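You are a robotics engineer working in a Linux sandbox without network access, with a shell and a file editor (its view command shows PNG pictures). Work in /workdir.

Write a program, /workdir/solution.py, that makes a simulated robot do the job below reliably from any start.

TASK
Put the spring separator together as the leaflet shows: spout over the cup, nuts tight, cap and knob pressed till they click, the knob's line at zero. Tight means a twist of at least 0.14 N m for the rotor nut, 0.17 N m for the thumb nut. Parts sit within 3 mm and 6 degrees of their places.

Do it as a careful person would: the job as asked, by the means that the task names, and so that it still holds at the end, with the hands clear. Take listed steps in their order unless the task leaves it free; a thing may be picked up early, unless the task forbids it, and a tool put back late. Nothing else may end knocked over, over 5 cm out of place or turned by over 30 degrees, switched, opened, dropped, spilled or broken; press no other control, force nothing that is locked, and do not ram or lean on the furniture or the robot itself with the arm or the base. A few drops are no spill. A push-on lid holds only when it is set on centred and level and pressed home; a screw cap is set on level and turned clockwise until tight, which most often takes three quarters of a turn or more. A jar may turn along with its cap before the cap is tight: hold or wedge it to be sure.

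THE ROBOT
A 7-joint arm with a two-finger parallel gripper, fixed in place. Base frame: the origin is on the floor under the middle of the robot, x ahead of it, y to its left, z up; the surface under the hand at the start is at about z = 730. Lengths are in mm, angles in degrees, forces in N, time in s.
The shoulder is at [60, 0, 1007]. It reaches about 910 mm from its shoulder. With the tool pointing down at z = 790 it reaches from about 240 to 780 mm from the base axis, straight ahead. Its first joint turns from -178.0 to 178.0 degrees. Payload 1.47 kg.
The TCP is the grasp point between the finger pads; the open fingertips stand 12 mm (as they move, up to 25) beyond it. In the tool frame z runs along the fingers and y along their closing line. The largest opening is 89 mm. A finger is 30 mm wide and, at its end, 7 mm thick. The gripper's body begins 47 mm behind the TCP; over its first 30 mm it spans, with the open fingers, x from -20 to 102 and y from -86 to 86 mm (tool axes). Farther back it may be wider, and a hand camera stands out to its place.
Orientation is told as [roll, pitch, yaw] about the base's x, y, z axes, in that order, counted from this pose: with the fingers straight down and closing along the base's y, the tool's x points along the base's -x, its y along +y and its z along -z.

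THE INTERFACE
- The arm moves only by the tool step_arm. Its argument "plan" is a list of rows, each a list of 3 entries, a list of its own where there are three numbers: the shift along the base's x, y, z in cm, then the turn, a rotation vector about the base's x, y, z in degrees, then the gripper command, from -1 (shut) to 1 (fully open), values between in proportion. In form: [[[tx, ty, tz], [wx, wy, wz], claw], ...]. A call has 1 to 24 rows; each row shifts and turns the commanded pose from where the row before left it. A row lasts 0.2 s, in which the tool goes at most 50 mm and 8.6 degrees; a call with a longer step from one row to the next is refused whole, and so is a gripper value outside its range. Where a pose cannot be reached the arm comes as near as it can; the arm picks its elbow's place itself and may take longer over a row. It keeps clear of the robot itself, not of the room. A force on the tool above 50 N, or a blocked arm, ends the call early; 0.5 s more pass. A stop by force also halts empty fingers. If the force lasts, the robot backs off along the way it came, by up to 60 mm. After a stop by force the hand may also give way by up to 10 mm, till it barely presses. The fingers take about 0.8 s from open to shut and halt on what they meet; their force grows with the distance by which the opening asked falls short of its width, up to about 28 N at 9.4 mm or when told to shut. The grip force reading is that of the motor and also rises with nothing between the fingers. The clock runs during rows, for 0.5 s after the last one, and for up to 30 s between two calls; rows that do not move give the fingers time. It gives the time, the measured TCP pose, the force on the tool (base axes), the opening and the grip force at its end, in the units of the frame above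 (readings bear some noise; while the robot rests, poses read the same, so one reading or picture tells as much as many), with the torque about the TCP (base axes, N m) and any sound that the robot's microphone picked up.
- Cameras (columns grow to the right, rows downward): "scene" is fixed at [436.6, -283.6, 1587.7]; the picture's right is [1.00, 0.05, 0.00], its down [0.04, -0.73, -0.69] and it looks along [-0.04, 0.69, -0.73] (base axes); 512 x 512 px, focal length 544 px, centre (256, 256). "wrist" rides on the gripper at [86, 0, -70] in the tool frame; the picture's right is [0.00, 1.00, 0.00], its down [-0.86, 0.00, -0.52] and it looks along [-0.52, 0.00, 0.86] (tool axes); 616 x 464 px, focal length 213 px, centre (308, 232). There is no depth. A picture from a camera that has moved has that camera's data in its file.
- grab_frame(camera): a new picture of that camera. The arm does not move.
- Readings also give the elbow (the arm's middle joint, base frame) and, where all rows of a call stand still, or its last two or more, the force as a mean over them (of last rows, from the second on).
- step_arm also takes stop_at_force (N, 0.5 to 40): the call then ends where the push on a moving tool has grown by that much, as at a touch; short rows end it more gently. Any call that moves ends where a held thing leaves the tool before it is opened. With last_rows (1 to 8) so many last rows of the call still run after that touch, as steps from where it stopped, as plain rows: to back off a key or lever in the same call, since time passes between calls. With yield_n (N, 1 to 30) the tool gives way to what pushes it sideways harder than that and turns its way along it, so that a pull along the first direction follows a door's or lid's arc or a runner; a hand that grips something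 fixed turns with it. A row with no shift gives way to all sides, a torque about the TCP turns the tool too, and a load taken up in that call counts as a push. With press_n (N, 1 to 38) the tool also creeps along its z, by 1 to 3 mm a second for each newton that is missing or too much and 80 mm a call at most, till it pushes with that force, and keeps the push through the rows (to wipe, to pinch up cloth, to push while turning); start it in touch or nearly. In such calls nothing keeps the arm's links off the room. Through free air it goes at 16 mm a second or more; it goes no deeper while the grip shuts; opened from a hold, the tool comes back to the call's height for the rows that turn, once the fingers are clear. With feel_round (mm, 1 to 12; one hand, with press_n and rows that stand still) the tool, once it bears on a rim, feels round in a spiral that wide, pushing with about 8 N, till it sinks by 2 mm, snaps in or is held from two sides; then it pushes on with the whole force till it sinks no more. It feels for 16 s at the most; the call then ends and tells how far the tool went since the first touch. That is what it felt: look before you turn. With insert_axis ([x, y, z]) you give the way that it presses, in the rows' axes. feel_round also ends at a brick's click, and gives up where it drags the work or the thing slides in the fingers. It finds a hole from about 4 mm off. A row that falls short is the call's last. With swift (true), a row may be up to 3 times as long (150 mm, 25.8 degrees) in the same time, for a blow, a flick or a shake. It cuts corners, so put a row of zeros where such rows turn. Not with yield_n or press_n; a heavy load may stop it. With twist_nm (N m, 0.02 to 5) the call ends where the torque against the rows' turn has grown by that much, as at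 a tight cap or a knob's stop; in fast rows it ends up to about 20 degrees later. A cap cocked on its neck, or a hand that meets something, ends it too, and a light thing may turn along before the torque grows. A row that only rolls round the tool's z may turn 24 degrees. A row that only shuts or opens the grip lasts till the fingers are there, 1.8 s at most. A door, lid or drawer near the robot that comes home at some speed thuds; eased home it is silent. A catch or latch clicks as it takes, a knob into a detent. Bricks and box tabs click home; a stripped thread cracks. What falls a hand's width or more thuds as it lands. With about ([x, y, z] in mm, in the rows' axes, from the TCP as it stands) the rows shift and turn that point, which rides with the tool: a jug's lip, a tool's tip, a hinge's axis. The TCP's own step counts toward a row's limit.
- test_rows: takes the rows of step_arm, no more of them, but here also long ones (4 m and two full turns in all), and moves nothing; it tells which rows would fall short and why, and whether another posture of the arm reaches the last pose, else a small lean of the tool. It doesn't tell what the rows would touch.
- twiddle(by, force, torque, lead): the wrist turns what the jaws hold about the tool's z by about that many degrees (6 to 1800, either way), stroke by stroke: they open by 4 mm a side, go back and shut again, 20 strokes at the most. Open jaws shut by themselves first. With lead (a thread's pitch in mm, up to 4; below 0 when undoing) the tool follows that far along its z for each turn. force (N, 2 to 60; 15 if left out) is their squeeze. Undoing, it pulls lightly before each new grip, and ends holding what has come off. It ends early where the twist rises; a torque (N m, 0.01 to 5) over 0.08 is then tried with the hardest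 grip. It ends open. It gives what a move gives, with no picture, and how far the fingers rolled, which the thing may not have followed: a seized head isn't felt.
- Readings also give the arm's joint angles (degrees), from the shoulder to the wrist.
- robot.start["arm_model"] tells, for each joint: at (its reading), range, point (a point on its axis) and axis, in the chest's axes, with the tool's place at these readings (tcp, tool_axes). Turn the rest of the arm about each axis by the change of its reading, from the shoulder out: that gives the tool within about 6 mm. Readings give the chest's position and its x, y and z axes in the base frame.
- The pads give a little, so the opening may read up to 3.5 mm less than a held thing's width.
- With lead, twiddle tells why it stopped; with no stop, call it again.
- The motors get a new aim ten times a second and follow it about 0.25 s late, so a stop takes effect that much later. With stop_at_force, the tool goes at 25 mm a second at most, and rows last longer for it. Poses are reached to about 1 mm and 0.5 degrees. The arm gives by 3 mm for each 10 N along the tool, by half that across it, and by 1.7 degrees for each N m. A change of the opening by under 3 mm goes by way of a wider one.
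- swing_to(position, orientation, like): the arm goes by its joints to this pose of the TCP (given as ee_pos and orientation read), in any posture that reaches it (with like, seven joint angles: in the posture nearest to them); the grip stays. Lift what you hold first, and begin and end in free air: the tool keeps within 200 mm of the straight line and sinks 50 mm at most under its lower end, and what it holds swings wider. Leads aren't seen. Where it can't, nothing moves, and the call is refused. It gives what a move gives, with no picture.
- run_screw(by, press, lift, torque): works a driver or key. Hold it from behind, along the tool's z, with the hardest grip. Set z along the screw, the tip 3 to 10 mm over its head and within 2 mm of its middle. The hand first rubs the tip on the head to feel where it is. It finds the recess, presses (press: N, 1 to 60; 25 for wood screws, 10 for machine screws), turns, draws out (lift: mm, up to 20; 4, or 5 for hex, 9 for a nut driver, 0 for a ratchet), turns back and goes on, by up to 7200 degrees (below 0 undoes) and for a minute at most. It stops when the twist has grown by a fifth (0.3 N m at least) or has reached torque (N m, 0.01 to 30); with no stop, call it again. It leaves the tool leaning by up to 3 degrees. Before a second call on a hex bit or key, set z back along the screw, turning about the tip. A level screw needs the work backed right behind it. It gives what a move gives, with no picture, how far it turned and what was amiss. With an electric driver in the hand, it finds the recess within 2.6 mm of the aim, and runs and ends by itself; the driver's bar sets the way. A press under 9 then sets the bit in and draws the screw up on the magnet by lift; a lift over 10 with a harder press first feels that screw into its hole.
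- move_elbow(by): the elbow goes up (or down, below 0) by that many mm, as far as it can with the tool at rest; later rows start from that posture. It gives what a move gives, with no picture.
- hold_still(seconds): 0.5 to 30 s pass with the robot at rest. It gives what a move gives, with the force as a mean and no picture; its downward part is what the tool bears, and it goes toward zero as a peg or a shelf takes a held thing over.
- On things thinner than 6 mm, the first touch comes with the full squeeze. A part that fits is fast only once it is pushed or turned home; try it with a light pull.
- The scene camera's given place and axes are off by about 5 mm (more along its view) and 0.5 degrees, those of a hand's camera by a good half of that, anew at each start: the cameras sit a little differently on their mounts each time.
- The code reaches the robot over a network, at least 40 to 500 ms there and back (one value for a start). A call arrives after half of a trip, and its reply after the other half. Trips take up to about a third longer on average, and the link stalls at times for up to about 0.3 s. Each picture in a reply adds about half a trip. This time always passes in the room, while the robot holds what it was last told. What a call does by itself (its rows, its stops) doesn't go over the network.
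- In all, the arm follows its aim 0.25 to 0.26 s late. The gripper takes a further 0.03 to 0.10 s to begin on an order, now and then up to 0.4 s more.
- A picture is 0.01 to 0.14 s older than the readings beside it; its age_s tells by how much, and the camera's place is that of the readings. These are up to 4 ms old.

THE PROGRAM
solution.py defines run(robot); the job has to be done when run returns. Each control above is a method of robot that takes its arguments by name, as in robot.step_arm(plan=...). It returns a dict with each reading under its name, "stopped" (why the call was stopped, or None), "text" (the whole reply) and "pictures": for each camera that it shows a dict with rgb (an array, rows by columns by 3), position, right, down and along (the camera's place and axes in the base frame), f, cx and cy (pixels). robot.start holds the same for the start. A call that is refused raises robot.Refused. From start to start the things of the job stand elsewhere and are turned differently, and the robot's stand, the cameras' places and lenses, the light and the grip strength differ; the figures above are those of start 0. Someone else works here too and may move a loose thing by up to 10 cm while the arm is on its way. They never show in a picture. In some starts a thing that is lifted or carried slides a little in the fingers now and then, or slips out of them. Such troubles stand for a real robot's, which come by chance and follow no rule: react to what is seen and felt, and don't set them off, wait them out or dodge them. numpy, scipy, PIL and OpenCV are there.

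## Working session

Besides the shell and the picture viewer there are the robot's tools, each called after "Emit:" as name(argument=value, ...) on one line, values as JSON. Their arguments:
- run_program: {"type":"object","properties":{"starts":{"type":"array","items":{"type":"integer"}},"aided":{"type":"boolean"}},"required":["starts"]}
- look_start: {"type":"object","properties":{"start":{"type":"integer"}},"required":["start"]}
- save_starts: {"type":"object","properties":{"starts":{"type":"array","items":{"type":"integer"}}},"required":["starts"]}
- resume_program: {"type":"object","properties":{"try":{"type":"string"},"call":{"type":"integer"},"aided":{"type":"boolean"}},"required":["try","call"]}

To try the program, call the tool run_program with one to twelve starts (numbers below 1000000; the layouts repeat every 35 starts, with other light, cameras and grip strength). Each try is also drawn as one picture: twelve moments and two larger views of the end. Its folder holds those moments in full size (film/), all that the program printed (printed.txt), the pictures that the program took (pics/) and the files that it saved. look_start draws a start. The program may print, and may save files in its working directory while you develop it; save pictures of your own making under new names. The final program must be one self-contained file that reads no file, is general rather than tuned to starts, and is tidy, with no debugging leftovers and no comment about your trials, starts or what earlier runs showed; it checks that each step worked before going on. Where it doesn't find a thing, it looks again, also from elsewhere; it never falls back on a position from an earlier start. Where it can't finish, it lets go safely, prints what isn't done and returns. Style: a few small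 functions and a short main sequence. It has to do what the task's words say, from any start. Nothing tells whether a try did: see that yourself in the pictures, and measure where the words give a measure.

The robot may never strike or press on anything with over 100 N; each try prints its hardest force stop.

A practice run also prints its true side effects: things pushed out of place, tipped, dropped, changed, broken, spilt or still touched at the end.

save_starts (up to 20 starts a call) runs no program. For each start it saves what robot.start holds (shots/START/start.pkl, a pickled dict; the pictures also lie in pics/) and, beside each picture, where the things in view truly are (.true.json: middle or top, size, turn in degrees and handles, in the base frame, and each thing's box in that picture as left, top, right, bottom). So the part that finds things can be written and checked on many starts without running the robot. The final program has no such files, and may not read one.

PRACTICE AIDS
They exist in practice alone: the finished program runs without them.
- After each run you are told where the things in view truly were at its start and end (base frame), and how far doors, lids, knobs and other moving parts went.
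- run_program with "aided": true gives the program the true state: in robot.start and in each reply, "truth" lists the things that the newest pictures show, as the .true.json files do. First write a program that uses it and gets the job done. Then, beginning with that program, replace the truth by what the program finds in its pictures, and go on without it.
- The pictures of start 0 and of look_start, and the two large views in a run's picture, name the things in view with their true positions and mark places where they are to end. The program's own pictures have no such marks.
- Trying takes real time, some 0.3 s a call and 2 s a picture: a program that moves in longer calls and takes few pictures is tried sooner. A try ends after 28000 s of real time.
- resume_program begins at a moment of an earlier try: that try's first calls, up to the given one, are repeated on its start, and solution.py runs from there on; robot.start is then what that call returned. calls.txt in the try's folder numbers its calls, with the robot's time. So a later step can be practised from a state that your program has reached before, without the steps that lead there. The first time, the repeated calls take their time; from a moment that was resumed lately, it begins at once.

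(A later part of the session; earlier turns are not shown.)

Emit:
run_program(starts=[2,11,30,5,16,19,21,26,12,25,31,34])

```text
start 2: the program ran to its end; ended at 53 s after 23 calls; force stops 0; side effects: none; picture: runs/007_start2/film.png
truly, at the start (base frame, mm): spacer ring middle [309.0, 622.0, 735.0], turned -44.0 degrees; rotor middle [330.0, 429.0, 743.0], turned -138.0 degrees; rotor paddle middle [394.0, 360.0, 749.0], turned 27.0 degrees; rotor paddle middle [408.0, 332.0, 749.0], turned 27.0 degrees; rotor paddle middle [423.0, 303.0, 749.0], turned 27.0 degrees; rotor paddle middle [437.0, 275.0, 749.0], turned 27.0 degrees; liner ring middle [118.0, 704.0, 750.0], turned 87.0 degrees; catch cup middle [464.0, 398.0, 750.0], turned -44.0 degrees; separator drum middle [342.0, 759.0, 774.0], turned -60.0 degrees; drum lid middle [678.0, 514.0, 744.0], turned -26.0 degrees; hopper middle [625.0, 378.0, 756.0], turned -42.0 degrees; rotor nut middle [182.0, 563.0, 741.0], turned 63.0 degrees; thumb nut middle [515.0, 436.0, 738.0], turned -25.0 degrees; thumb nut middle [555.0, 414.0, 738.0], turned -33.0 degrees; hopper cap middle [526.0, 325.0, 742.0], turned -34.0 degrees; speed knob middle [589.0, 281.0, 738.0], turned 169.0 degrees
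truly, at the end (base frame, mm): spacer ring middle [309.0, 622.0, 735.0], turned -44.0 degrees; rotor middle [330.0, 429.0, 743.0], turned -138.0 degrees; rotor paddle middle [394.0, 360.0, 749.0], turned 27.0 degrees; rotor paddle middle [408.0, 332.0, 749.0], turned 27.0 degrees; rotor paddle middle [423.0, 303.0, 749.0], turned 27.0 degrees; rotor paddle middle [437.0, 275.0, 749.0], turned 27.0 degrees; catch cup middle [464.0, 398.0, 750.0], turned -44.0 degrees; separator drum middle [342.0, 759.0, 774.0], turned -60.0 degrees; drum lid middle [678.0, 514.0, 744.0], turned -26.0 degrees; hopper middle [625.0, 378.0, 756.0], turned -42.0 degrees; rotor nut middle [182.0, 563.0, 741.0], turned 63.0 degrees; thumb nut middle [515.0, 436.0, 738.0], turned -25.0 degrees; thumb nut middle [555.0, 414.0, 738.0], turned -33.0 degrees; hopper cap middle [526.0, 325.0, 742.0], turned -34.0 degrees; speed knob middle [589.0, 281.0, 738.0], turned 169.0 degrees; paddle rest middle [416.0, 317.0, 736.0], turned -63.0 degrees

start 11: the program ran to its end; ended at 55 s after 23 calls; force stops 0; side effects: none; picture: runs/007_start11/film.png
truly, at the start (base frame, mm): spacer ring middle [266.0, 459.0, 735.0], turned -59.0 degrees; rotor middle [367.0, 375.0, 743.0], turned 122.0 degrees; rotor paddle middle [447.0, 281.0, 749.0], turned 35.0 degrees; rotor paddle middle [465.0, 254.0, 749.0], turned 35.0 degrees; rotor paddle middle [483.0, 228.0, 749.0], turned 35.0 degrees; rotor paddle middle [501.0, 201.0, 749.0], turned 35.0 degrees; liner ring middle [296.0, 571.0, 750.0], turned 54.0 degrees; catch cup middle [533.0, 317.0, 750.0], turned 149.0 degrees; separator drum middle [373.0, 754.0, 774.0], turned 177.0 degrees; drum lid middle [773.0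, 388.0, 744.0], turned -75.0 degrees; hopper middle [725.0, 240.0, 756.0], turned -27.0 degrees; rotor nut middle [202.0, 542.0, 741.0], turned -125.0 degrees; thumb nut middle [601.0, 340.0, 738.0], turned 81.0 degrees; thumb nut middle [668.0, 461.0, 738.0], turned -47.0 degrees; hopper cap middle [619.0, 251.0, 742.0], turned -45.0 degrees; speed knob middle [541.0, 173.0, 738.0], turned -29.0 degrees
truly, at the end (base frame, mm): spacer ring middle [266.0, 459.0, 735.0], turned -59.0 degrees; rotor middle [367.0, 375.0, 743.0], turned 122.0 degrees; rotor paddle middle [447.0, 281.0, 749.0], turned 35.0 degrees; rotor paddle middle [465.0, 254.0, 749.0], turned 35.0 degrees; rotor paddle middle [483.0, 228.0, 749.0], turned 35.0 degrees; rotor paddle middle [501.0, 201.0, 749.0], turned 35.0 degrees; liner ring middle [296.0, 571.0, 750.0], turned 54.0 degrees; catch cup middle [533.0, 317.0, 750.0], turned 149.0 degrees; separator drum middle [373.0, 754.0, 774.0], turned 177.0 degrees; drum lid middle [773.0, 388.0, 744.0], turned -75.0 degrees; hopper middle [725.0, 240.0, 756.0], turned -27.0 degrees; rotor nut middle [202.0, 542.0, 741.0], turned -125.0 degrees; thumb nut middle [601.0, 340.0, 738.0], turned 81.0 degrees; thumb nut middle [668.0, 461.0, 738.0], turned -47.0 degrees; hopper cap middle [619.0, 251.0, 742.0], turned -45.0 degrees; speed knob middle [541.0, 173.0, 738.0], turned -29.0 degrees

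start 30: the program ran to its end; ended at 40 s after 23 calls; force stops 0; side effects: none; picture: runs/007_start30/film.png
truly, at the start (base frame, mm): spacer ring middle [227.0, 549.0, 735.0], turned -90.0 degrees; rotor middle [416.0, 352.0, 743.0], turned -135.0 degrees; rotor paddle middle [510.0, 202.0, 749.0], turned 47.0 degrees; rotor paddle middle [534.0, 180.0, 749.0], turned 47.0 degrees; rotor paddle middle [557.0, 158.0, 749.0], turned 47.0 degrees; rotor paddle middle [580.0, 136.0, 749.0], turned 47.0 degrees; liner ring middle [172.0, 646.0, 750.0], turned -163.0 degrees; catch cup middle [515.0, 299.0, 750.0], turned -32.0 degrees; separator drum middle [361.0, 745.0, 774.0], turned 107.0 degrees; drum lid middle [758.0, 426.0, 744.0], turned -34.0 degrees; hopper middle [717.0, 257.0, 756.0], turned -44.0 degrees; rotor nut middle [312.0, 498.0, 741.0], turned -69.0 degrees; thumb nut middle [576.0, 336.0, 738.0], turned -77.0 degrees; thumb nut middle [645.0, 298.0, 738.0], turned 136.0 degrees; hopper cap middle [592.0, 240.0, 742.0], turned -51.0 degrees; speed knob middle [668.0, 205.0, 738.0], turned 70.0 degrees
truly, at the end (base frame, mm): spacer ring middle [227.0, 549.0, 735.0], turned -90.0 degrees; rotor middle [416.0, 352.0, 743.0], turned -135.0 degrees; rotor paddle middle [510.0, 202.0, 749.0], turned 47.0 degrees; rotor paddle middle [534.0, 180.0, 749.0], turned 47.0 degrees; rotor paddle middle [557.0, 158.0, 749.0], turned 47.0 degrees; rotor paddle middle [580.0, 136.0, 749.0], turned 47.0 degrees; catch cup middle [515.0, 299.0, 750.0], turned -32.0 degrees; separator drum middle [361.0, 745.0, 774.0], turned 107.0 degrees; drum lid middle [758.0, 426.0, 744.0], turned -34.0 degrees; hopper middle [717.0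, 257.0, 756.0], turned -44.0 degrees; rotor nut middle [312.0, 498.0, 741.0], turned -69.0 degrees; thumb nut middle [576.0, 336.0, 738.0], turned -77.0 degrees; thumb nut middle [645.0, 298.0, 738.0], turned 136.0 degrees; hopper cap middle [592.0, 240.0, 742.0], turned -51.0 degrees; speed knob middle [668.0, 205.0, 738.0], turned 70.0 degrees; paddle rest middle [545.0, 169.0, 736.0], turned -43.0 degrees

start 5: the program ran to its end; ended at 58 s after 23 calls; force stops 0; side effects: none; picture: runs/007_start5/film.png
truly, at the start (base frame, mm): spacer ring middle [238.0, 477.0, 735.0], turned -179.0 degrees; rotor middle [287.0, 586.0, 743.0], turned 155.0 degrees; rotor paddle middle [482.0, 268.0, 749.0], turned 23.0 degrees; rotor paddle middle [494.0, 239.0, 749.0], turned 23.0 degrees; rotor paddle middle [507.0, 209.0, 749.0], turned 23.0 degrees; rotor paddle middle [520.0, 180.0, 749.0], turned 23.0 degrees; liner ring middle [197.0, 700.0, 750.0], turned -58.0 degrees; catch cup middle [390.0, 368.0, 750.0], turned 16.0 degrees; separator drum middle [393.0, 737.0, 774.0], turned -94.0 degrees; drum lid middle [728.0, 457.0, 744.0], turned -11.0 degrees; hopper middle [698.0, 284.0, 756.0], turned -135.0 degrees; rotor nut middle [88.0, 643.0, 741.0], turned -145.0 degrees; thumb nut middle [497.0, 376.0, 738.0], turned -38.0 degrees; thumb nut middle [572.0, 431.0, 738.0], turned -46.0 degrees; hopper cap middle [557.0, 320.0, 742.0], turned -47.0 degrees; speed knob middle [603.0, 279.0, 738.0], turned 36.0 degrees
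truly, at the end (base frame, mm): spacer ring middle [238.0, 477.0, 735.0], turned -179.0 degrees; rotor middle [287.0, 586.0, 743.0], turned 155.0 degrees; rotor paddle middle [482.0, 268.0, 749.0], turned 23.0 degrees; rotor paddle middle [494.0, 239.0, 749.0], turned 23.0 degrees; rotor paddle middle [507.0, 209.0, 749.0], turned 23.0 degrees; rotor paddle middle [520.0, 180.0, 749.0], turned 23.0 degrees; liner ring middle [197.0, 700.0, 750.0], turned -58.0 degrees; catch cup middle [390.0, 368.0, 750.0], turned 16.0 degrees; separator drum middle [393.0, 737.0, 774.0], turned -94.0 degrees; drum lid middle [728.0, 457.0, 744.0], turned -11.0 degrees; hopper middle [698.0, 284.0, 756.0], turned -135.0 degrees; rotor nut middle [88.0, 643.0, 741.0], turned -145.0 degrees; thumb nut middle [497.0, 376.0, 738.0], turned -38.0 degrees; thumb nut middle [572.0, 431.0, 738.0], turned -46.0 degrees; hopper cap middle [557.0, 320.0, 742.0], turned -47.0 degrees; speed knob middle [603.0, 279.0, 738.0], turned 36.0 degrees

start 16: the program ran to its end; ended at 57 s after 23 calls; force stops 0; side effects: none; picture: runs/007_start16/film.png
truly, at the start (base frame, mm): spacer ring middle [406.0, 231.0, 735.0], turned 62.0 degrees; rotor middle [500.0, 353.0, 743.0], turned -86.0 degrees; rotor paddle middle [359.0, 114.0, 749.0], turned 7.0 degrees; rotor paddle middle [363.0, 82.0, 749.0], turned 7.0 degrees; rotor paddle middle [367.0, 51.0, 749.0], turned 7.0 degrees; rotor paddle middle [371.0, 19.0, 749.0], turned 7.0 degrees; liner ring middle [449.0, 487.0, 750.0], turned 95.0 degrees; catch cup middle [439.0, 35.0, 750.0], turned -5.0 degrees; separator drum middle [684.0, 442.0, 774.0], turned -54.0 degrees; drum lid middle [684.0, -65.0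, 744.0], turned 89.0 degrees; hopper middle [576.0, -126.0, 756.0], turned -80.0 degrees; rotor nut middle [355.0, 256.0, 741.0], turned 153.0 degrees; thumb nut middle [429.0, 134.0, 738.0], turned -50.0 degrees; thumb nut middle [601.0, 49.0, 738.0], turned 115.0 degrees; hopper cap middle [467.0, -50.0, 742.0], turned -148.0 degrees; speed knob middle [451.0, -130.0, 738.0], turned 128.0 degrees
truly, at the end (base frame, mm): spacer ring middle [406.0, 231.0, 735.0], turned 62.0 degrees; rotor middle [500.0, 353.0, 743.0], turned -86.0 degrees; rotor paddle middle [359.0, 114.0, 749.0], turned 7.0 degrees; rotor paddle middle [363.0, 82.0, 749.0], turned 7.0 degrees; rotor paddle middle [367.0, 51.0, 749.0], turned 7.0 degrees; rotor paddle middle [371.0, 19.0, 749.0], turned 7.0 degrees; liner ring middle [449.0, 487.0, 750.0], turned 95.0 degrees; catch cup middle [439.0, 35.0, 750.0], turned -5.0 degrees; separator drum middle [684.0, 442.0, 774.0], turned -54.0 degrees; drum lid middle [684.0, -65.0, 744.0], turned 89.0 degrees; hopper middle [576.0, -126.0, 756.0], turned -80.0 degrees; rotor nut middle [355.0, 256.0, 741.0], turned 153.0 degrees; thumb nut middle [429.0, 134.0, 738.0], turned -50.0 degrees; thumb nut middle [601.0, 49.0, 738.0], turned 115.0 degrees; hopper cap middle [467.0, -50.0, 742.0], turned -148.0 degrees; speed knob middle [451.0, -130.0, 738.0], turned 128.0 degrees

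start 19: the program ran to its end; ended at 53 s after 23 calls; force stops 0; side effects: none; picture: runs/007_start19/film.png
truly, at the start (base frame, mm): spacer ring middle [236.0, 299.0, 735.0], turned 71.0 degrees; rotor middle [316.0, 251.0, 743.0], turned -45.0 degrees; rotor paddle middle [463.0, 77.0, 749.0], turned 45.0 degrees; rotor paddle middle [486.0, 55.0, 749.0], turned 45.0 degrees; rotor paddle middle [508.0, 32.0, 749.0], turned 45.0 degrees; rotor paddle middle [531.0, 9.0, 749.0], turned 45.0 degrees; liner ring middle [233.0, 587.0, 750.0], turned -111.0 degrees; catch cup middle [421.0, 133.0, 750.0], turned -161.0 degrees; separator drum middle [437.0, 520.0, 774.0], turned -36.0 degrees; drum lid middle [734.0, 265.0, 744.0], turned -52.0 degrees; hopper middle [698.0, 128.0, 756.0], turned -44.0 degrees; rotor nut middle [188.0, 453.0, 741.0], turned -55.0 degrees; thumb nut middle [510.0, 146.0, 738.0], turned -116.0 degrees; thumb nut middle [624.0, 152.0, 738.0], turned -57.0 degrees; hopper cap middle [570.0, 61.0, 742.0], turned -38.0 degrees; speed knob middle [589.0, -18.0, 738.0], turned 61.0 degrees
truly, at the end (base frame, mm): spacer ring middle [236.0, 299.0, 735.0], turned 71.0 degrees; rotor middle [316.0, 251.0, 743.0], turned -45.0 degrees; rotor paddle middle [463.0, 77.0, 749.0], turned 45.0 degrees; rotor paddle middle [486.0, 55.0, 749.0], turned 45.0 degrees; rotor paddle middle [508.0, 32.0, 749.0], turned 45.0 degrees; rotor paddle middle [531.0, 9.0, 749.0], turned 45.0 degrees; liner ring middle [233.0, 587.0, 750.0], turned -111.0 degrees; catch cup middle [421.0, 133.0, 750.0], turned -161.0 degrees; separator drum middle [437.0, 520.0, 774.0], turned -36.0 degrees; drum lid middle [734.0, 265.0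, 744.0], turned -52.0 degrees; hopper middle [698.0, 128.0, 756.0], turned -44.0 degrees; rotor nut middle [188.0, 453.0, 741.0], turned -55.0 degrees; thumb nut middle [510.0, 146.0, 738.0], turned -116.0 degrees; thumb nut middle [624.0, 152.0, 738.0], turned -57.0 degrees; hopper cap middle [570.0, 61.0, 742.0], turned -38.0 degrees; speed knob middle [589.0, -18.0, 738.0], turned 61.0 degrees

start 21: the program ran to its end; ended at 53 s after 23 calls; force stops 0; side effects: none; picture: runs/007_start21/film.png
truly, at the start (base frame, mm): spacer ring middle [103.0, 454.0, 735.0], turned -131.0 degrees; rotor middle [195.0, 556.0, 743.0], turned -32.0 degrees; rotor paddle middle [367.0, 245.0, 749.0], turned 43.0 degrees; rotor paddle middle [388.0, 222.0, 749.0], turned 43.0 degrees; rotor paddle middle [410.0, 198.0, 749.0], turned 43.0 degrees; rotor paddle middle [432.0, 175.0, 749.0], turned 43.0 degrees; liner ring middle [98.0, 659.0, 750.0], turned 56.0 degrees; catch cup middle [272.0, 352.0, 750.0], turned 129.0 degrees; separator drum middle [234.0, 756.0, 774.0], turned -35.0 degrees; drum lid middle [673.0, 469.0, 744.0], turned 48.0 degrees; hopper middle [633.0, 316.0, 756.0], turned -56.0 degrees; rotor nut middle [118.0, 505.0, 741.0], turned -161.0 degrees; thumb nut middle [422.0, 350.0, 738.0], turned -158.0 degrees; thumb nut middle [544.0, 428.0, 738.0], turned 129.0 degrees; hopper cap middle [451.0, 266.0, 742.0], turned 154.0 degrees; speed knob middle [526.0, 230.0, 738.0], turned 91.0 degrees
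truly, at the end (base frame, mm): spacer ring middle [103.0, 454.0, 735.0], turned -131.0 degrees; rotor middle [195.0, 556.0, 743.0], turned -32.0 degrees; rotor paddle middle [367.0, 245.0, 749.0], turned 43.0 degrees; rotor paddle middle [388.0, 222.0, 749.0], turned 43.0 degrees; rotor paddle middle [410.0, 198.0, 749.0], turned 43.0 degrees; rotor paddle middle [432.0, 175.0, 749.0], turned 43.0 degrees; liner ring middle [98.0, 659.0, 750.0], turned 56.0 degrees; catch cup middle [272.0, 352.0, 750.0], turned 129.0 degrees; separator drum middle [234.0, 756.0, 774.0], turned -35.0 degrees; drum lid middle [673.0, 469.0, 744.0], turned 48.0 degrees; hopper middle [633.0, 316.0, 756.0], turned -56.0 degrees; rotor nut middle [118.0, 505.0, 741.0], turned -161.0 degrees; thumb nut middle [422.0, 350.0, 738.0], turned -158.0 degrees; thumb nut middle [544.0, 428.0, 738.0], turned 129.0 degrees; hopper cap middle [451.0, 266.0, 742.0], turned 154.0 degrees; speed knob middle [526.0, 230.0, 738.0], turned 91.0 degrees

start 26: the program ran to its end; ended at 56 s after 23 calls; force stops 0; side effects: none; picture: runs/007_start26/film.png
truly, at the start (base frame, mm): spacer ring middle [256.0, 446.0, 735.0], turned 128.0 degrees; rotor middle [264.0, 568.0, 743.0], turned 30.0 degrees; rotor paddle middle [409.0, 247.0, 749.0], turned 39.0 degrees; rotor paddle middle [430.0, 222.0, 749.0], turned 39.0 degrees; rotor paddle middle [450.0, 198.0, 749.0], turned 39.0 degrees; rotor paddle middle [470.0, 173.0, 749.0], turned 39.0 degrees; liner ring middle [165.0, 663.0, 750.0], turned -162.0 degrees; catch cup middle [351.0, 361.0, 750.0], turned -28.0 degrees; separator drum middle [278.0, 797.0, 774.0], turned 51.0 degrees; drum lid middle [680.0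, 403.0, 744.0], turned -133.0 degrees; hopper middle [646.0, 238.0, 756.0], turned -119.0 degrees; rotor nut middle [151.0, 537.0, 741.0], turned 142.0 degrees; thumb nut middle [611.0, 458.0, 738.0], turned 128.0 degrees; thumb nut middle [601.0, 323.0, 738.0], turned -63.0 degrees; hopper cap middle [530.0, 236.0, 742.0], turned -49.0 degrees; speed knob middle [584.0, 177.0, 738.0], turned 7.0 degrees
truly, at the end (base frame, mm): spacer ring middle [256.0, 446.0, 735.0], turned 128.0 degrees; rotor middle [264.0, 568.0, 743.0], turned 30.0 degrees; rotor paddle middle [409.0, 247.0, 749.0], turned 39.0 degrees; rotor paddle middle [430.0, 222.0, 749.0], turned 39.0 degrees; rotor paddle middle [450.0, 198.0, 749.0], turned 39.0 degrees; rotor paddle middle [470.0, 173.0, 749.0], turned 39.0 degrees; liner ring middle [165.0, 663.0, 750.0], turned -162.0 degrees; catch cup middle [351.0, 361.0, 750.0], turned -28.0 degrees; separator drum middle [278.0, 797.0, 774.0], turned 51.0 degrees; drum lid middle [680.0, 403.0, 744.0], turned -133.0 degrees; hopper middle [646.0, 238.0, 756.0], turned -119.0 degrees; rotor nut middle [151.0, 537.0, 741.0], turned 142.0 degrees; thumb nut middle [611.0, 458.0, 738.0], turned 128.0 degrees; thumb nut middle [601.0, 323.0, 738.0], turned -63.0 degrees; hopper cap middle [530.0, 236.0, 742.0], turned -49.0 degrees; speed knob middle [584.0, 177.0, 738.0], turned 7.0 degrees

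start 12: the program ran to its end; ended at 52 s after 23 calls; force stops 0; side effects: none; picture: runs/007_start12/film.png
truly, at the start (base frame, mm): spacer ring middle [451.0, 208.0, 735.0], turned 73.0 degrees; rotor middle [606.0, 351.0, 743.0], turned -69.0 degrees; rotor paddle middle [460.0, 15.0, 749.0], turned 15.0 degrees; rotor paddle middle [469.0, -16.0, 749.0], turned 15.0 degrees; rotor paddle middle [477.0, -47.0, 749.0], turned 15.0 degrees; rotor paddle middle [486.0, -78.0, 749.0], turned 15.0 degrees; liner ring middle [549.0, 490.0, 750.0], turned 155.0 degrees; catch cup middle [491.0, 109.0, 750.0], turned 27.0 degrees; separator drum middle [770.0, 442.0, 774.0], turned -155.0 degrees; drum lid middle [872.0, -99.0, 744.0], turned -177.0 degrees; hopper middle [719.0, -102.0, 756.0], turned -97.0 degrees; rotor nut middle [451.0, 451.0, 741.0], turned 88.0 degrees; thumb nut middle [627.0, 46.0, 738.0], turned -81.0 degrees; thumb nut middle [747.0, 46.0, 738.0], turned 155.0 degrees; hopper cap middle [594.0, -53.0, 742.0], turned -72.0 degrees; speed knob middle [689.0, -14.0, 738.0], turned 93.0 degrees
truly, at the end (base frame, mm): spacer ring middle [451.0, 208.0, 735.0], turned 73.0 degrees; rotor middle [606.0, 351.0, 743.0], turned -69.0 degrees; rotor paddle middle [460.0, 15.0, 749.0], turned 15.0 degrees; rotor paddle middle [469.0, -16.0, 749.0], turned 15.0 degrees; rotor paddle middle [477.0, -47.0, 749.0], turned 15.0 degrees; rotor paddle middle [486.0, -78.0, 749.0], turned 15.0 degrees; liner ring middle [549.0, 490.0, 750.0], turned 155.0 degrees; catch cup middle [491.0, 109.0, 750.0], turned 27.0 degrees; drum lid middle [872.0, -99.0, 744.0], turned -177.0 degrees; hopper middle [719.0, -102.0,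 756.0], turned -97.0 degrees; rotor nut middle [451.0, 451.0, 741.0], turned 88.0 degrees; thumb nut middle [627.0, 46.0, 738.0], turned -81.0 degrees; thumb nut middle [747.0, 46.0, 738.0], turned 155.0 degrees; hopper cap middle [594.0, -53.0, 742.0], turned -72.0 degrees; speed knob middle [689.0, -14.0, 738.0], turned 93.0 degrees; paddle rest middle [473.0, -32.0, 736.0], turned -75.0 degrees

start 25: the program ran to its end; ended at 44 s after 23 calls; force stops 0; side effects: none; picture: runs/007_start25/film.png
truly, at the start (base frame, mm): spacer ring middle [305.0, 454.0, 735.0], turned 116.0 degrees; rotor middle [396.0, 363.0, 743.0], turned 111.0 degrees; rotor paddle middle [492.0, 234.0, 749.0], turned 52.0 degrees; rotor paddle middle [517.0, 214.0, 749.0], turned 52.0 degrees; rotor paddle middle [543.0, 195.0, 749.0], turned 52.0 degrees; rotor paddle middle [568.0, 175.0, 749.0], turned 52.0 degrees; liner ring middle [235.0, 626.0, 750.0], turned 118.0 degrees; catch cup middle [572.0, 320.0, 750.0], turned -139.0 degrees; separator drum middle [332.0, 797.0, 774.0], turned 89.0 degrees; drum lid middle [767.0, 386.0, 744.0], turned -53.0 degrees; hopper middle [692.0, 280.0, 756.0], turned -47.0 degrees; rotor nut middle [314.0, 514.0, 741.0], turned -9.0 degrees; thumb nut middle [593.0, 391.0, 738.0], turned -46.0 degrees; thumb nut middle [662.0, 450.0, 738.0], turned -43.0 degrees; hopper cap middle [617.0, 248.0, 742.0], turned -41.0 degrees; speed knob middle [670.0, 344.0, 738.0], turned -30.0 degrees
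truly, at the end (base frame, mm): spacer ring middle [305.0, 454.0, 735.0], turned 116.0 degrees; rotor middle [396.0, 363.0, 743.0], turned 111.0 degrees; rotor paddle middle [492.0, 234.0, 749.0], turned 52.0 degrees; rotor paddle middle [517.0, 214.0, 749.0], turned 52.0 degrees; rotor paddle middle [543.0, 195.0, 749.0], turned 52.0 degrees; rotor paddle middle [568.0, 175.0, 749.0], turned 52.0 degrees; liner ring middle [235.0, 626.0, 750.0], turned 118.0 degrees; catch cup middle [572.0, 320.0, 750.0], turned -139.0 degrees; separator drum middle [332.0, 797.0, 774.0], turned 89.0 degrees; drum lid middle [767.0, 386.0, 744.0], turned -53.0 degrees; hopper middle [692.0, 280.0, 756.0], turned -47.0 degrees; rotor nut middle [314.0, 514.0, 741.0], turned -9.0 degrees; thumb nut middle [593.0, 391.0, 738.0], turned -46.0 degrees; thumb nut middle [662.0, 450.0, 738.0], turned -43.0 degrees; hopper cap middle [617.0, 248.0, 742.0], turned -41.0 degrees; speed knob middle [670.0, 344.0, 738.0], turned -30.0 degrees
truly, parts that move: brown mailer right inner wall turns from 90 (shut) to 0 (open) degrees: 0 at the start, 0 to 0 on the way, 0 at the end

start 31: the program ran to its end; ended at 54 s after 23 calls; force stops 0; side effects: none; picture: runs/007_start31/film.png
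truly, at the start (base frame, mm): spacer ring middle [159.0, 488.0, 735.0], turned 128.0 degrees; rotor middle [136.0, 586.0, 743.0], turned 37.0 degrees; rotor paddle middle [319.0, 380.0, 749.0], turned 33.0 degrees; rotor paddle middle [337.0, 353.0, 749.0], turned 33.0 degrees; rotor paddle middle [354.0, 326.0, 749.0], turned 33.0 degrees; rotor paddle middle [372.0, 299.0, 749.0], turned 33.0 degrees; liner ring middle [98.0, 716.0, 750.0], turned -43.0 degrees; catch cup middle [410.0, 405.0, 750.0], turned -72.0 degrees; separator drum middle [277.0, 768.0, 774.0], turned 30.0 degrees; drum lid middle [627.0, 471.0, 744.0], turned 142.0 degrees; hopper middle [595.0, 342.0, 756.0], turned -133.0 degrees; rotor nut middle [27.0, 623.0, 741.0], turned -102.0 degrees; thumb nut middle [285.0, 444.0, 738.0], turned -28.0 degrees; thumb nut middle [518.0, 426.0, 738.0], turned -98.0 degrees; hopper cap middle [460.0, 336.0, 742.0], turned -42.0 degrees; speed knob middle [499.0, 289.0, 738.0], turned -141.0 degrees
truly, at the end (base frame, mm): spacer ring middle [159.0, 488.0, 735.0], turned 128.0 degrees; rotor middle [136.0, 586.0, 743.0], turned 37.0 degrees; rotor paddle middle [319.0, 380.0, 749.0], turned 33.0 degrees; rotor paddle middle [337.0, 353.0, 749.0], turned 33.0 degrees; rotor paddle middle [354.0, 326.0, 749.0], turned 33.0 degrees; rotor paddle middle [372.0, 299.0, 749.0], turned 33.0 degrees; catch cup middle [410.0, 405.0, 750.0], turned -72.0 degrees; separator drum middle [277.0, 768.0, 774.0], turned 30.0 degrees; drum lid middle [627.0, 471.0, 744.0], turned 142.0 degrees; hopper middle [595.0, 342.0, 756.0], turned -133.0 degrees; thumb nut middle [285.0, 444.0, 738.0], turned -28.0 degrees; thumb nut middle [518.0, 426.0, 738.0],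 turned -98.0 degrees; hopper cap middle [460.0, 336.0, 742.0], turned -42.0 degrees; speed knob middle [499.0, 289.0, 738.0], turned -141.0 degrees; paddle rest middle [346.0, 340.0, 736.0], turned -57.0 degrees; separator base middle [377.0, 569.0, 808.0], turned -45.0 degrees

start 34: the program ran to its end; ended at 53 s after 23 calls; force stops 0; side effects: none; picture: runs/007_start34/film.png
truly, at the start (base frame, mm): spacer ring middle [260.0, 488.0, 735.0], turned -127.0 degrees; rotor middle [200.0, 583.0, 743.0], turned 13.0 degrees; rotor paddle middle [355.0, 276.0, 749.0], turned 65.0 degrees; rotor paddle middle [384.0, 263.0, 749.0], turned 65.0 degrees; rotor paddle middle [413.0, 249.0, 749.0], turned 65.0 degrees; rotor paddle middle [441.0, 235.0, 749.0], turned 65.0 degrees; liner ring middle [192.0, 805.0, 750.0], turned -108.0 degrees; catch cup middle [494.0, 354.0, 750.0], turned -49.0 degrees; separator drum middle [352.0, 663.0, 774.0], turned -142.0 degrees; drum lid middle [704.0, 451.0, 744.0], turned -153.0 degrees; hopper middle [646.0, 243.0, 756.0], turned -46.0 degrees; rotor nut middle [146.0, 674.0, 741.0], turned -156.0 degrees; thumb nut middle [556.0, 420.0, 738.0], turned 169.0 degrees; thumb nut middle [596.0, 297.0, 738.0], turned -87.0 degrees; hopper cap middle [535.0, 248.0, 742.0], turned -57.0 degrees; speed knob middle [618.0, 348.0, 738.0], turned -25.0 degrees
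truly, at the end (base frame, mm): spacer ring middle [260.0, 488.0, 735.0], turned -127.0 degrees; rotor middle [200.0, 583.0, 743.0], turned 13.0 degrees; rotor paddle middle [355.0, 276.0, 749.0], turned 65.0 degrees; rotor paddle middle [384.0, 263.0, 749.0], turned 65.0 degrees; rotor paddle middle [413.0, 249.0, 749.0], turned 65.0 degrees; rotor paddle middle [441.0, 235.0, 749.0], turned 65.0 degrees; liner ring middle [192.0, 805.0, 750.0], turned -108.0 degrees; catch cup middle [494.0, 354.0, 750.0], turned -49.0 degrees; separator drum middle [352.0, 663.0, 774.0], turned -142.0 degrees; drum lid middle [704.0, 451.0, 744.0], turned -153.0 degrees; hopper middle [646.0, 243.0, 756.0], turned -46.0 degrees; thumb nut middle [556.0, 420.0, 738.0], turned 169.0 degrees; thumb nut middle [596.0, 297.0, 738.0], turned -87.0 degrees; hopper cap middle [535.0, 248.0, 742.0], turned -57.0 degrees; speed knob middle [618.0, 348.0, 738.0], turned -25.0 degrees; paddle rest middle [398.0, 256.0, 736.0], turned -25.0 degrees
```

```bash
cd /workdir && ls && wc -l src/*.py dev/*.py && cat dev/build.sh
```

```text
dev
pics
runs
shots
solution.py
src
start0
v
  170 src/a_geometry.py
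   32 src/b_kit.py
  148 src/c_vision.py
  101 src/e_arm.py
   58 dev/core0.py
   19 dev/e4.py
   47 dev/explore1.py
   28 dev/explore2.py
   47 dev/explore3.py
   14 dev/lib.py
   31 dev/lib0.py
   12 dev/m1.py
   38 dev/m2.py
   30 dev/m3.py
   40 dev/m4.py
   16 dev/meas.py
   40 dev/rec.py
   20 dev/t1.py
  124 dev/vis0.py
   16 dev/vw.py
 1031 total
#!/bin/bash
cd /workdir
if [ -z "$1" ]; then cat src/*.py > solution.py; else cat src/*.py dev/rec.py dev/$1.py > solution.py; fi
python3 -c "import ast;ast.parse(open('/workdir/solution.py').read())"; date
```

```bash
cd /workdir && cat src/a_geometry.py src/b_kit.py
```

```text
"""Puts the spring separator together in the order of its leaflet.

Every thing is known as a small solid model whose edges are fitted to the hand camera's pictures.
Lengths are in mm and angles in degrees. Poses are 4 x 4 matrices in the robot's base frame.
"""
from dataclasses import dataclass, field

import cv2
import numpy as np
from numpy.linalg import inv, norm
from scipy.spatial.transform import Rotation


class Trouble(Exception):
    """A step did not work out."""


# ---------------------------------------------------------------- poses

X, Y, UP = np.eye(3)
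TOOL_DOWN = np.diag([-1.0, 1.0, -1.0])


def turn(axis, angle):
    return Rotation.from_rotvec(np.asarray(axis, float) * angle, degrees=True).as_matrix()


def pose(place=(0, 0, 0), axes=np.eye(3)):
    T = np.eye(4)
    T[:3, :3], T[:3, 3] = axes, place
    return T


def upright(x, y, z, yaw=0.0):
    return pose((x, y, z), turn(UP, yaw))


def nudge(six):
    return pose(six[:3], turn(six[3:6], 1))


def raised(T, dz):
    return pose(UP * dz) @ T


def tool_pose(place, heading, pitch=0.0):
    """Fingers down, the camera's side toward heading; pitch swings the fingers that way too."""
    return pose(place, turn(UP, heading + 180) @ TOOL_DOWN @ turn(Y, pitch))


def carry_points(T, points):
    return np.asarray(points, float) @ T[:3, :3].T + T[:3, 3]


def unit(angle):
    a = np.radians(angle)
    return np.stack([np.cos(a), np.sin(a), 0 * a], -1)


def wrap(angle, period=360):
    return (angle + period / 2) % period - period / 2


def yaw_of(T):
    return np.degrees(np.arctan2(T[1, 0], T[0, 0]))


def tilt_of(T):
    return np.degrees(np.arccos(min(1.0, abs(T[2, 2]))))


def apart(A, B):
    return norm(A[:2, 3] - B[:2, 3])


def rotation_between(A, B):
    return Rotation.from_matrix(B[:3, :3] @ A[:3, :3].T).as_rotvec(degrees=True)


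# ---------------------------------------------------------------- solids
# A solid tells which points are inside it, and lists its edges as rows of point and tangent.

def line(a, b):
    a, b = np.array(a, float), np.array(b, float)
    count = int(2 + 1.1 * norm(b - a) ** 0.62)
    along = (np.arange(count) + 0.8) / (count + 0.6)
    return np.c_[a + along[:, None] * (b - a), np.tile((b - a) / norm(b - a), (count, 1))]


def arc(centre, radius, start=0.0, span=360.0):
    count = max(2, int((14 + 1.6 * radius) * span / 360))
    out = unit(start + span * (np.arange(count) + 0.5) / count)
    return np.c_[centre + radius * out, np.cross(UP, out)]


class Round:
    """An upright tube or cone; rims names the circles that show (b: bottom, t: top)."""

    def __init__(self, z, radius, bore=0.0, at=(0, 0), rims="bt"):
        self.z, self.at, self.rims = z, np.array([*at, 0.0]), rims
        self.radius, self.bore = np.resize(radius, 2), np.resize(bore, 2)

    def inside(self, P):
        r, z = np.hypot(P[..., 0] - self.at[0], P[..., 1] - self.at[1]), P[..., 2]
        return ((z > self.z[0]) & (z < self.z[1]) & (r < np.interp(z, self.z, self.radius) - 0.15)
                & (r >= np.interp(z, self.z, self.bore) * 1.005))

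    def edges(self, eye):
        found = [arc(self.at + UP * self.z[k], r) for k in (0, 1) if "bt"[k] in self.rims
                 for r in (self.radius[k], self.bore[k]) if r]
        e, height = eye - self.at, self.z[1] - self.z[0]
        graze = (self.radius[0] + np.diff(self.radius)[0] * (e[2] - self.z[0]) / height) / (norm(e[:2]) + 1e-6)
        if abs(graze) < 1 and height > 4.5:
            for side in (-1, 1):
                out = unit(np.degrees(np.arctan2(e[1], e[0]) + side * np.arccos(graze)))
                found.append(line(*(self.at + out * r + UP * z for r, z in zip(self.radius, self.z))))
        return found


class Block:
    """A box; rims names the edges that show (b: bottom, t: top, v: upright)."""

    def __init__(self, x, y, z, axes=np.eye(3), rims="btv", solid=True):
        self.low, self.high = np.array([x, y, z], float).T
        self.axes, self.solid = axes, solid
        corners = [(x[0], y[0]), (x[1], y[0]), (x[1], y[1]), (x[0], y[1])]
        self.lines = [line(axes @ a, axes @ b) for p, q in zip(corners, corners[1:] + corners[:1])
                      for kind, a, b in (("b", (*p, z[0]), (*q, z[0])), ("t", (*p, z[1]), (*q, z[1])),
                                         ("v", (*p, z[0]), (*p, z[1]))) if kind in rims]

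    def inside(self, P):
        Q = P @ self.axes
        return ((Q > self.low + 0.1) & (Q < self.high - 0.1)).all(-1) & self.solid

    def edges(self, eye):
        return self.lines


class Lozenge:
    """A plate stretched over a big circle and two small ones at either side of it."""

    def __init__(self, z, radius, ear, span):
        self.z, self.radius, self.tip = z, radius, span + ear
        angle = np.degrees(np.arccos((radius - ear) / span))
        self.normal, top = unit(angle), UP * z[1]
        self.lines = []
        for half in (0, 180):
            ear_at = top + span * unit(half)
            self.lines += [arc(top, radius, half + angle, 180 - 2 * angle), arc(ear_at, ear, half - angle, 2 * angle)]
            self.lines += [line(top + radius * n, ear_at + ear * n) for n in unit(half + np.array([-angle, angle]))]

    def inside(self, P):
        Q = abs(P)
        return ((P[..., 2] > self.z[0]) & (P[..., 2] < self.z[1]) & (Q @ self.normal < self.radius - 0.3)
                & (Q[..., 0] < self.tip - 1) & (Q[..., 1] < self.radius - 1))

    def edges(self, eye):
        return self.lines


def edges_of(shape, eye):
    return np.vstack([edge for solid in shape for edge in solid.edges(eye)])


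def hidden_by(shape, points, eye, steps=np.geomspace(0.6, 190, 48)):
    length = norm(eye - points, axis=1)[:, None]
    rays = points[:, None] + ((eye - points) / length)[:, None] * np.minimum(steps, length)[..., None]
    return np.any([solid.inside(rays).any(1) for solid in shape], 0)


# ---------------------------------------------------------------- the kit
# The base's frame lies on the table under the spindle: x along the tie rods, -y toward the cup.

TABLE_Z = 730.0
RODS = (-68.0, 68.0)
BASE = [Block((-87, 87), (-65.3, 65), (0, 48.2), rims="tv"), Block((-87, 87), (-137.1, -60), (0, 14.5), rims="t"),
        Round((48, 51.9), 47.25, rims="t"), *(Round((54, 155), 2.85, at=(x, 0), rims="") for x in RODS),
        Round((52, 61.5), 7.6, rims=""), Block((-5, 5), (-5, 5), (62, 86), rims="v"), Round((86, 99), 2.9, rims="")]

SHAPES = {
    "spacer": [Round((0, 10), 13.6, 8.3)],
    "knob": [Round((0, 15.8), 12.1)],
    "cup": [Round((0, 40), (23, 27.3), (0, 24.8))],
    "rotor": [Round((0, 4.5), 44.05, rims="t"), Round((4.5, 26), 12.5, rims="t"),
              Block((-4.9, 4.9), (-4.9, 4.9), (25, 26), rims="t", solid=False),
              *(Block((18.3, 42.6), (-5, 5), (4.5, 13.6), turn(UP, a), "t") for a in (0, 90, 180, 270)),
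              *(Block((21.3, 39.6), (-2.1, 2.1), (5, 13.6), turn(UP, a), "t", False) for a in (0, 90, 180, 270))],
    "rotor nut": [Round((5.2, 22), 11.9), Round((21, 22), 3.4, rims="t"), Round((0, 5.2), 7.5, rims="")],
    "paddle": [Block((-8.6, 8.6), (-1.95, 1.95), (0, 27.8))],
    "liner": [Round((0, 40), 50.25, 48.1)],
    "drum": [Round((0, 88), 54.8, 51.6), Block((-14.5, 14.5), (-78, -46), (59, 81), turn(X, 20))],
    "lid": [Lozenge((6, 10.5), 56.7, 10.5, 68), Round((10.5, 29), 21.1, 14.75, rims="t"),
            *(Round((10, 10.9), 3.2, at=(x, 0), rims="t") for x in RODS)],
    "thumb nut": [Round((5.6, 16), 12.3), Round((15, 16), 3, rims="t"), Round((0, 5.6), 8, rims="")],
    "hopper": [Round((38.5, 52), 28, 25.1, rims="t"), Round((18, 38.5), (17, 28), rims=""),
               Round((13.8, 16.8), 19.2), Round((0, 13.8), 13.7, rims="")],
    "cap": [Round((6, 8.95), 28.6, rims="t"), Round((8.95, 24), 7.5, rims="t")],
    "rest": [Block((-15.6, 15.6), (-61.8, 61.8), (0, 11.6), rims="t")],
    "base": BASE,
}
```

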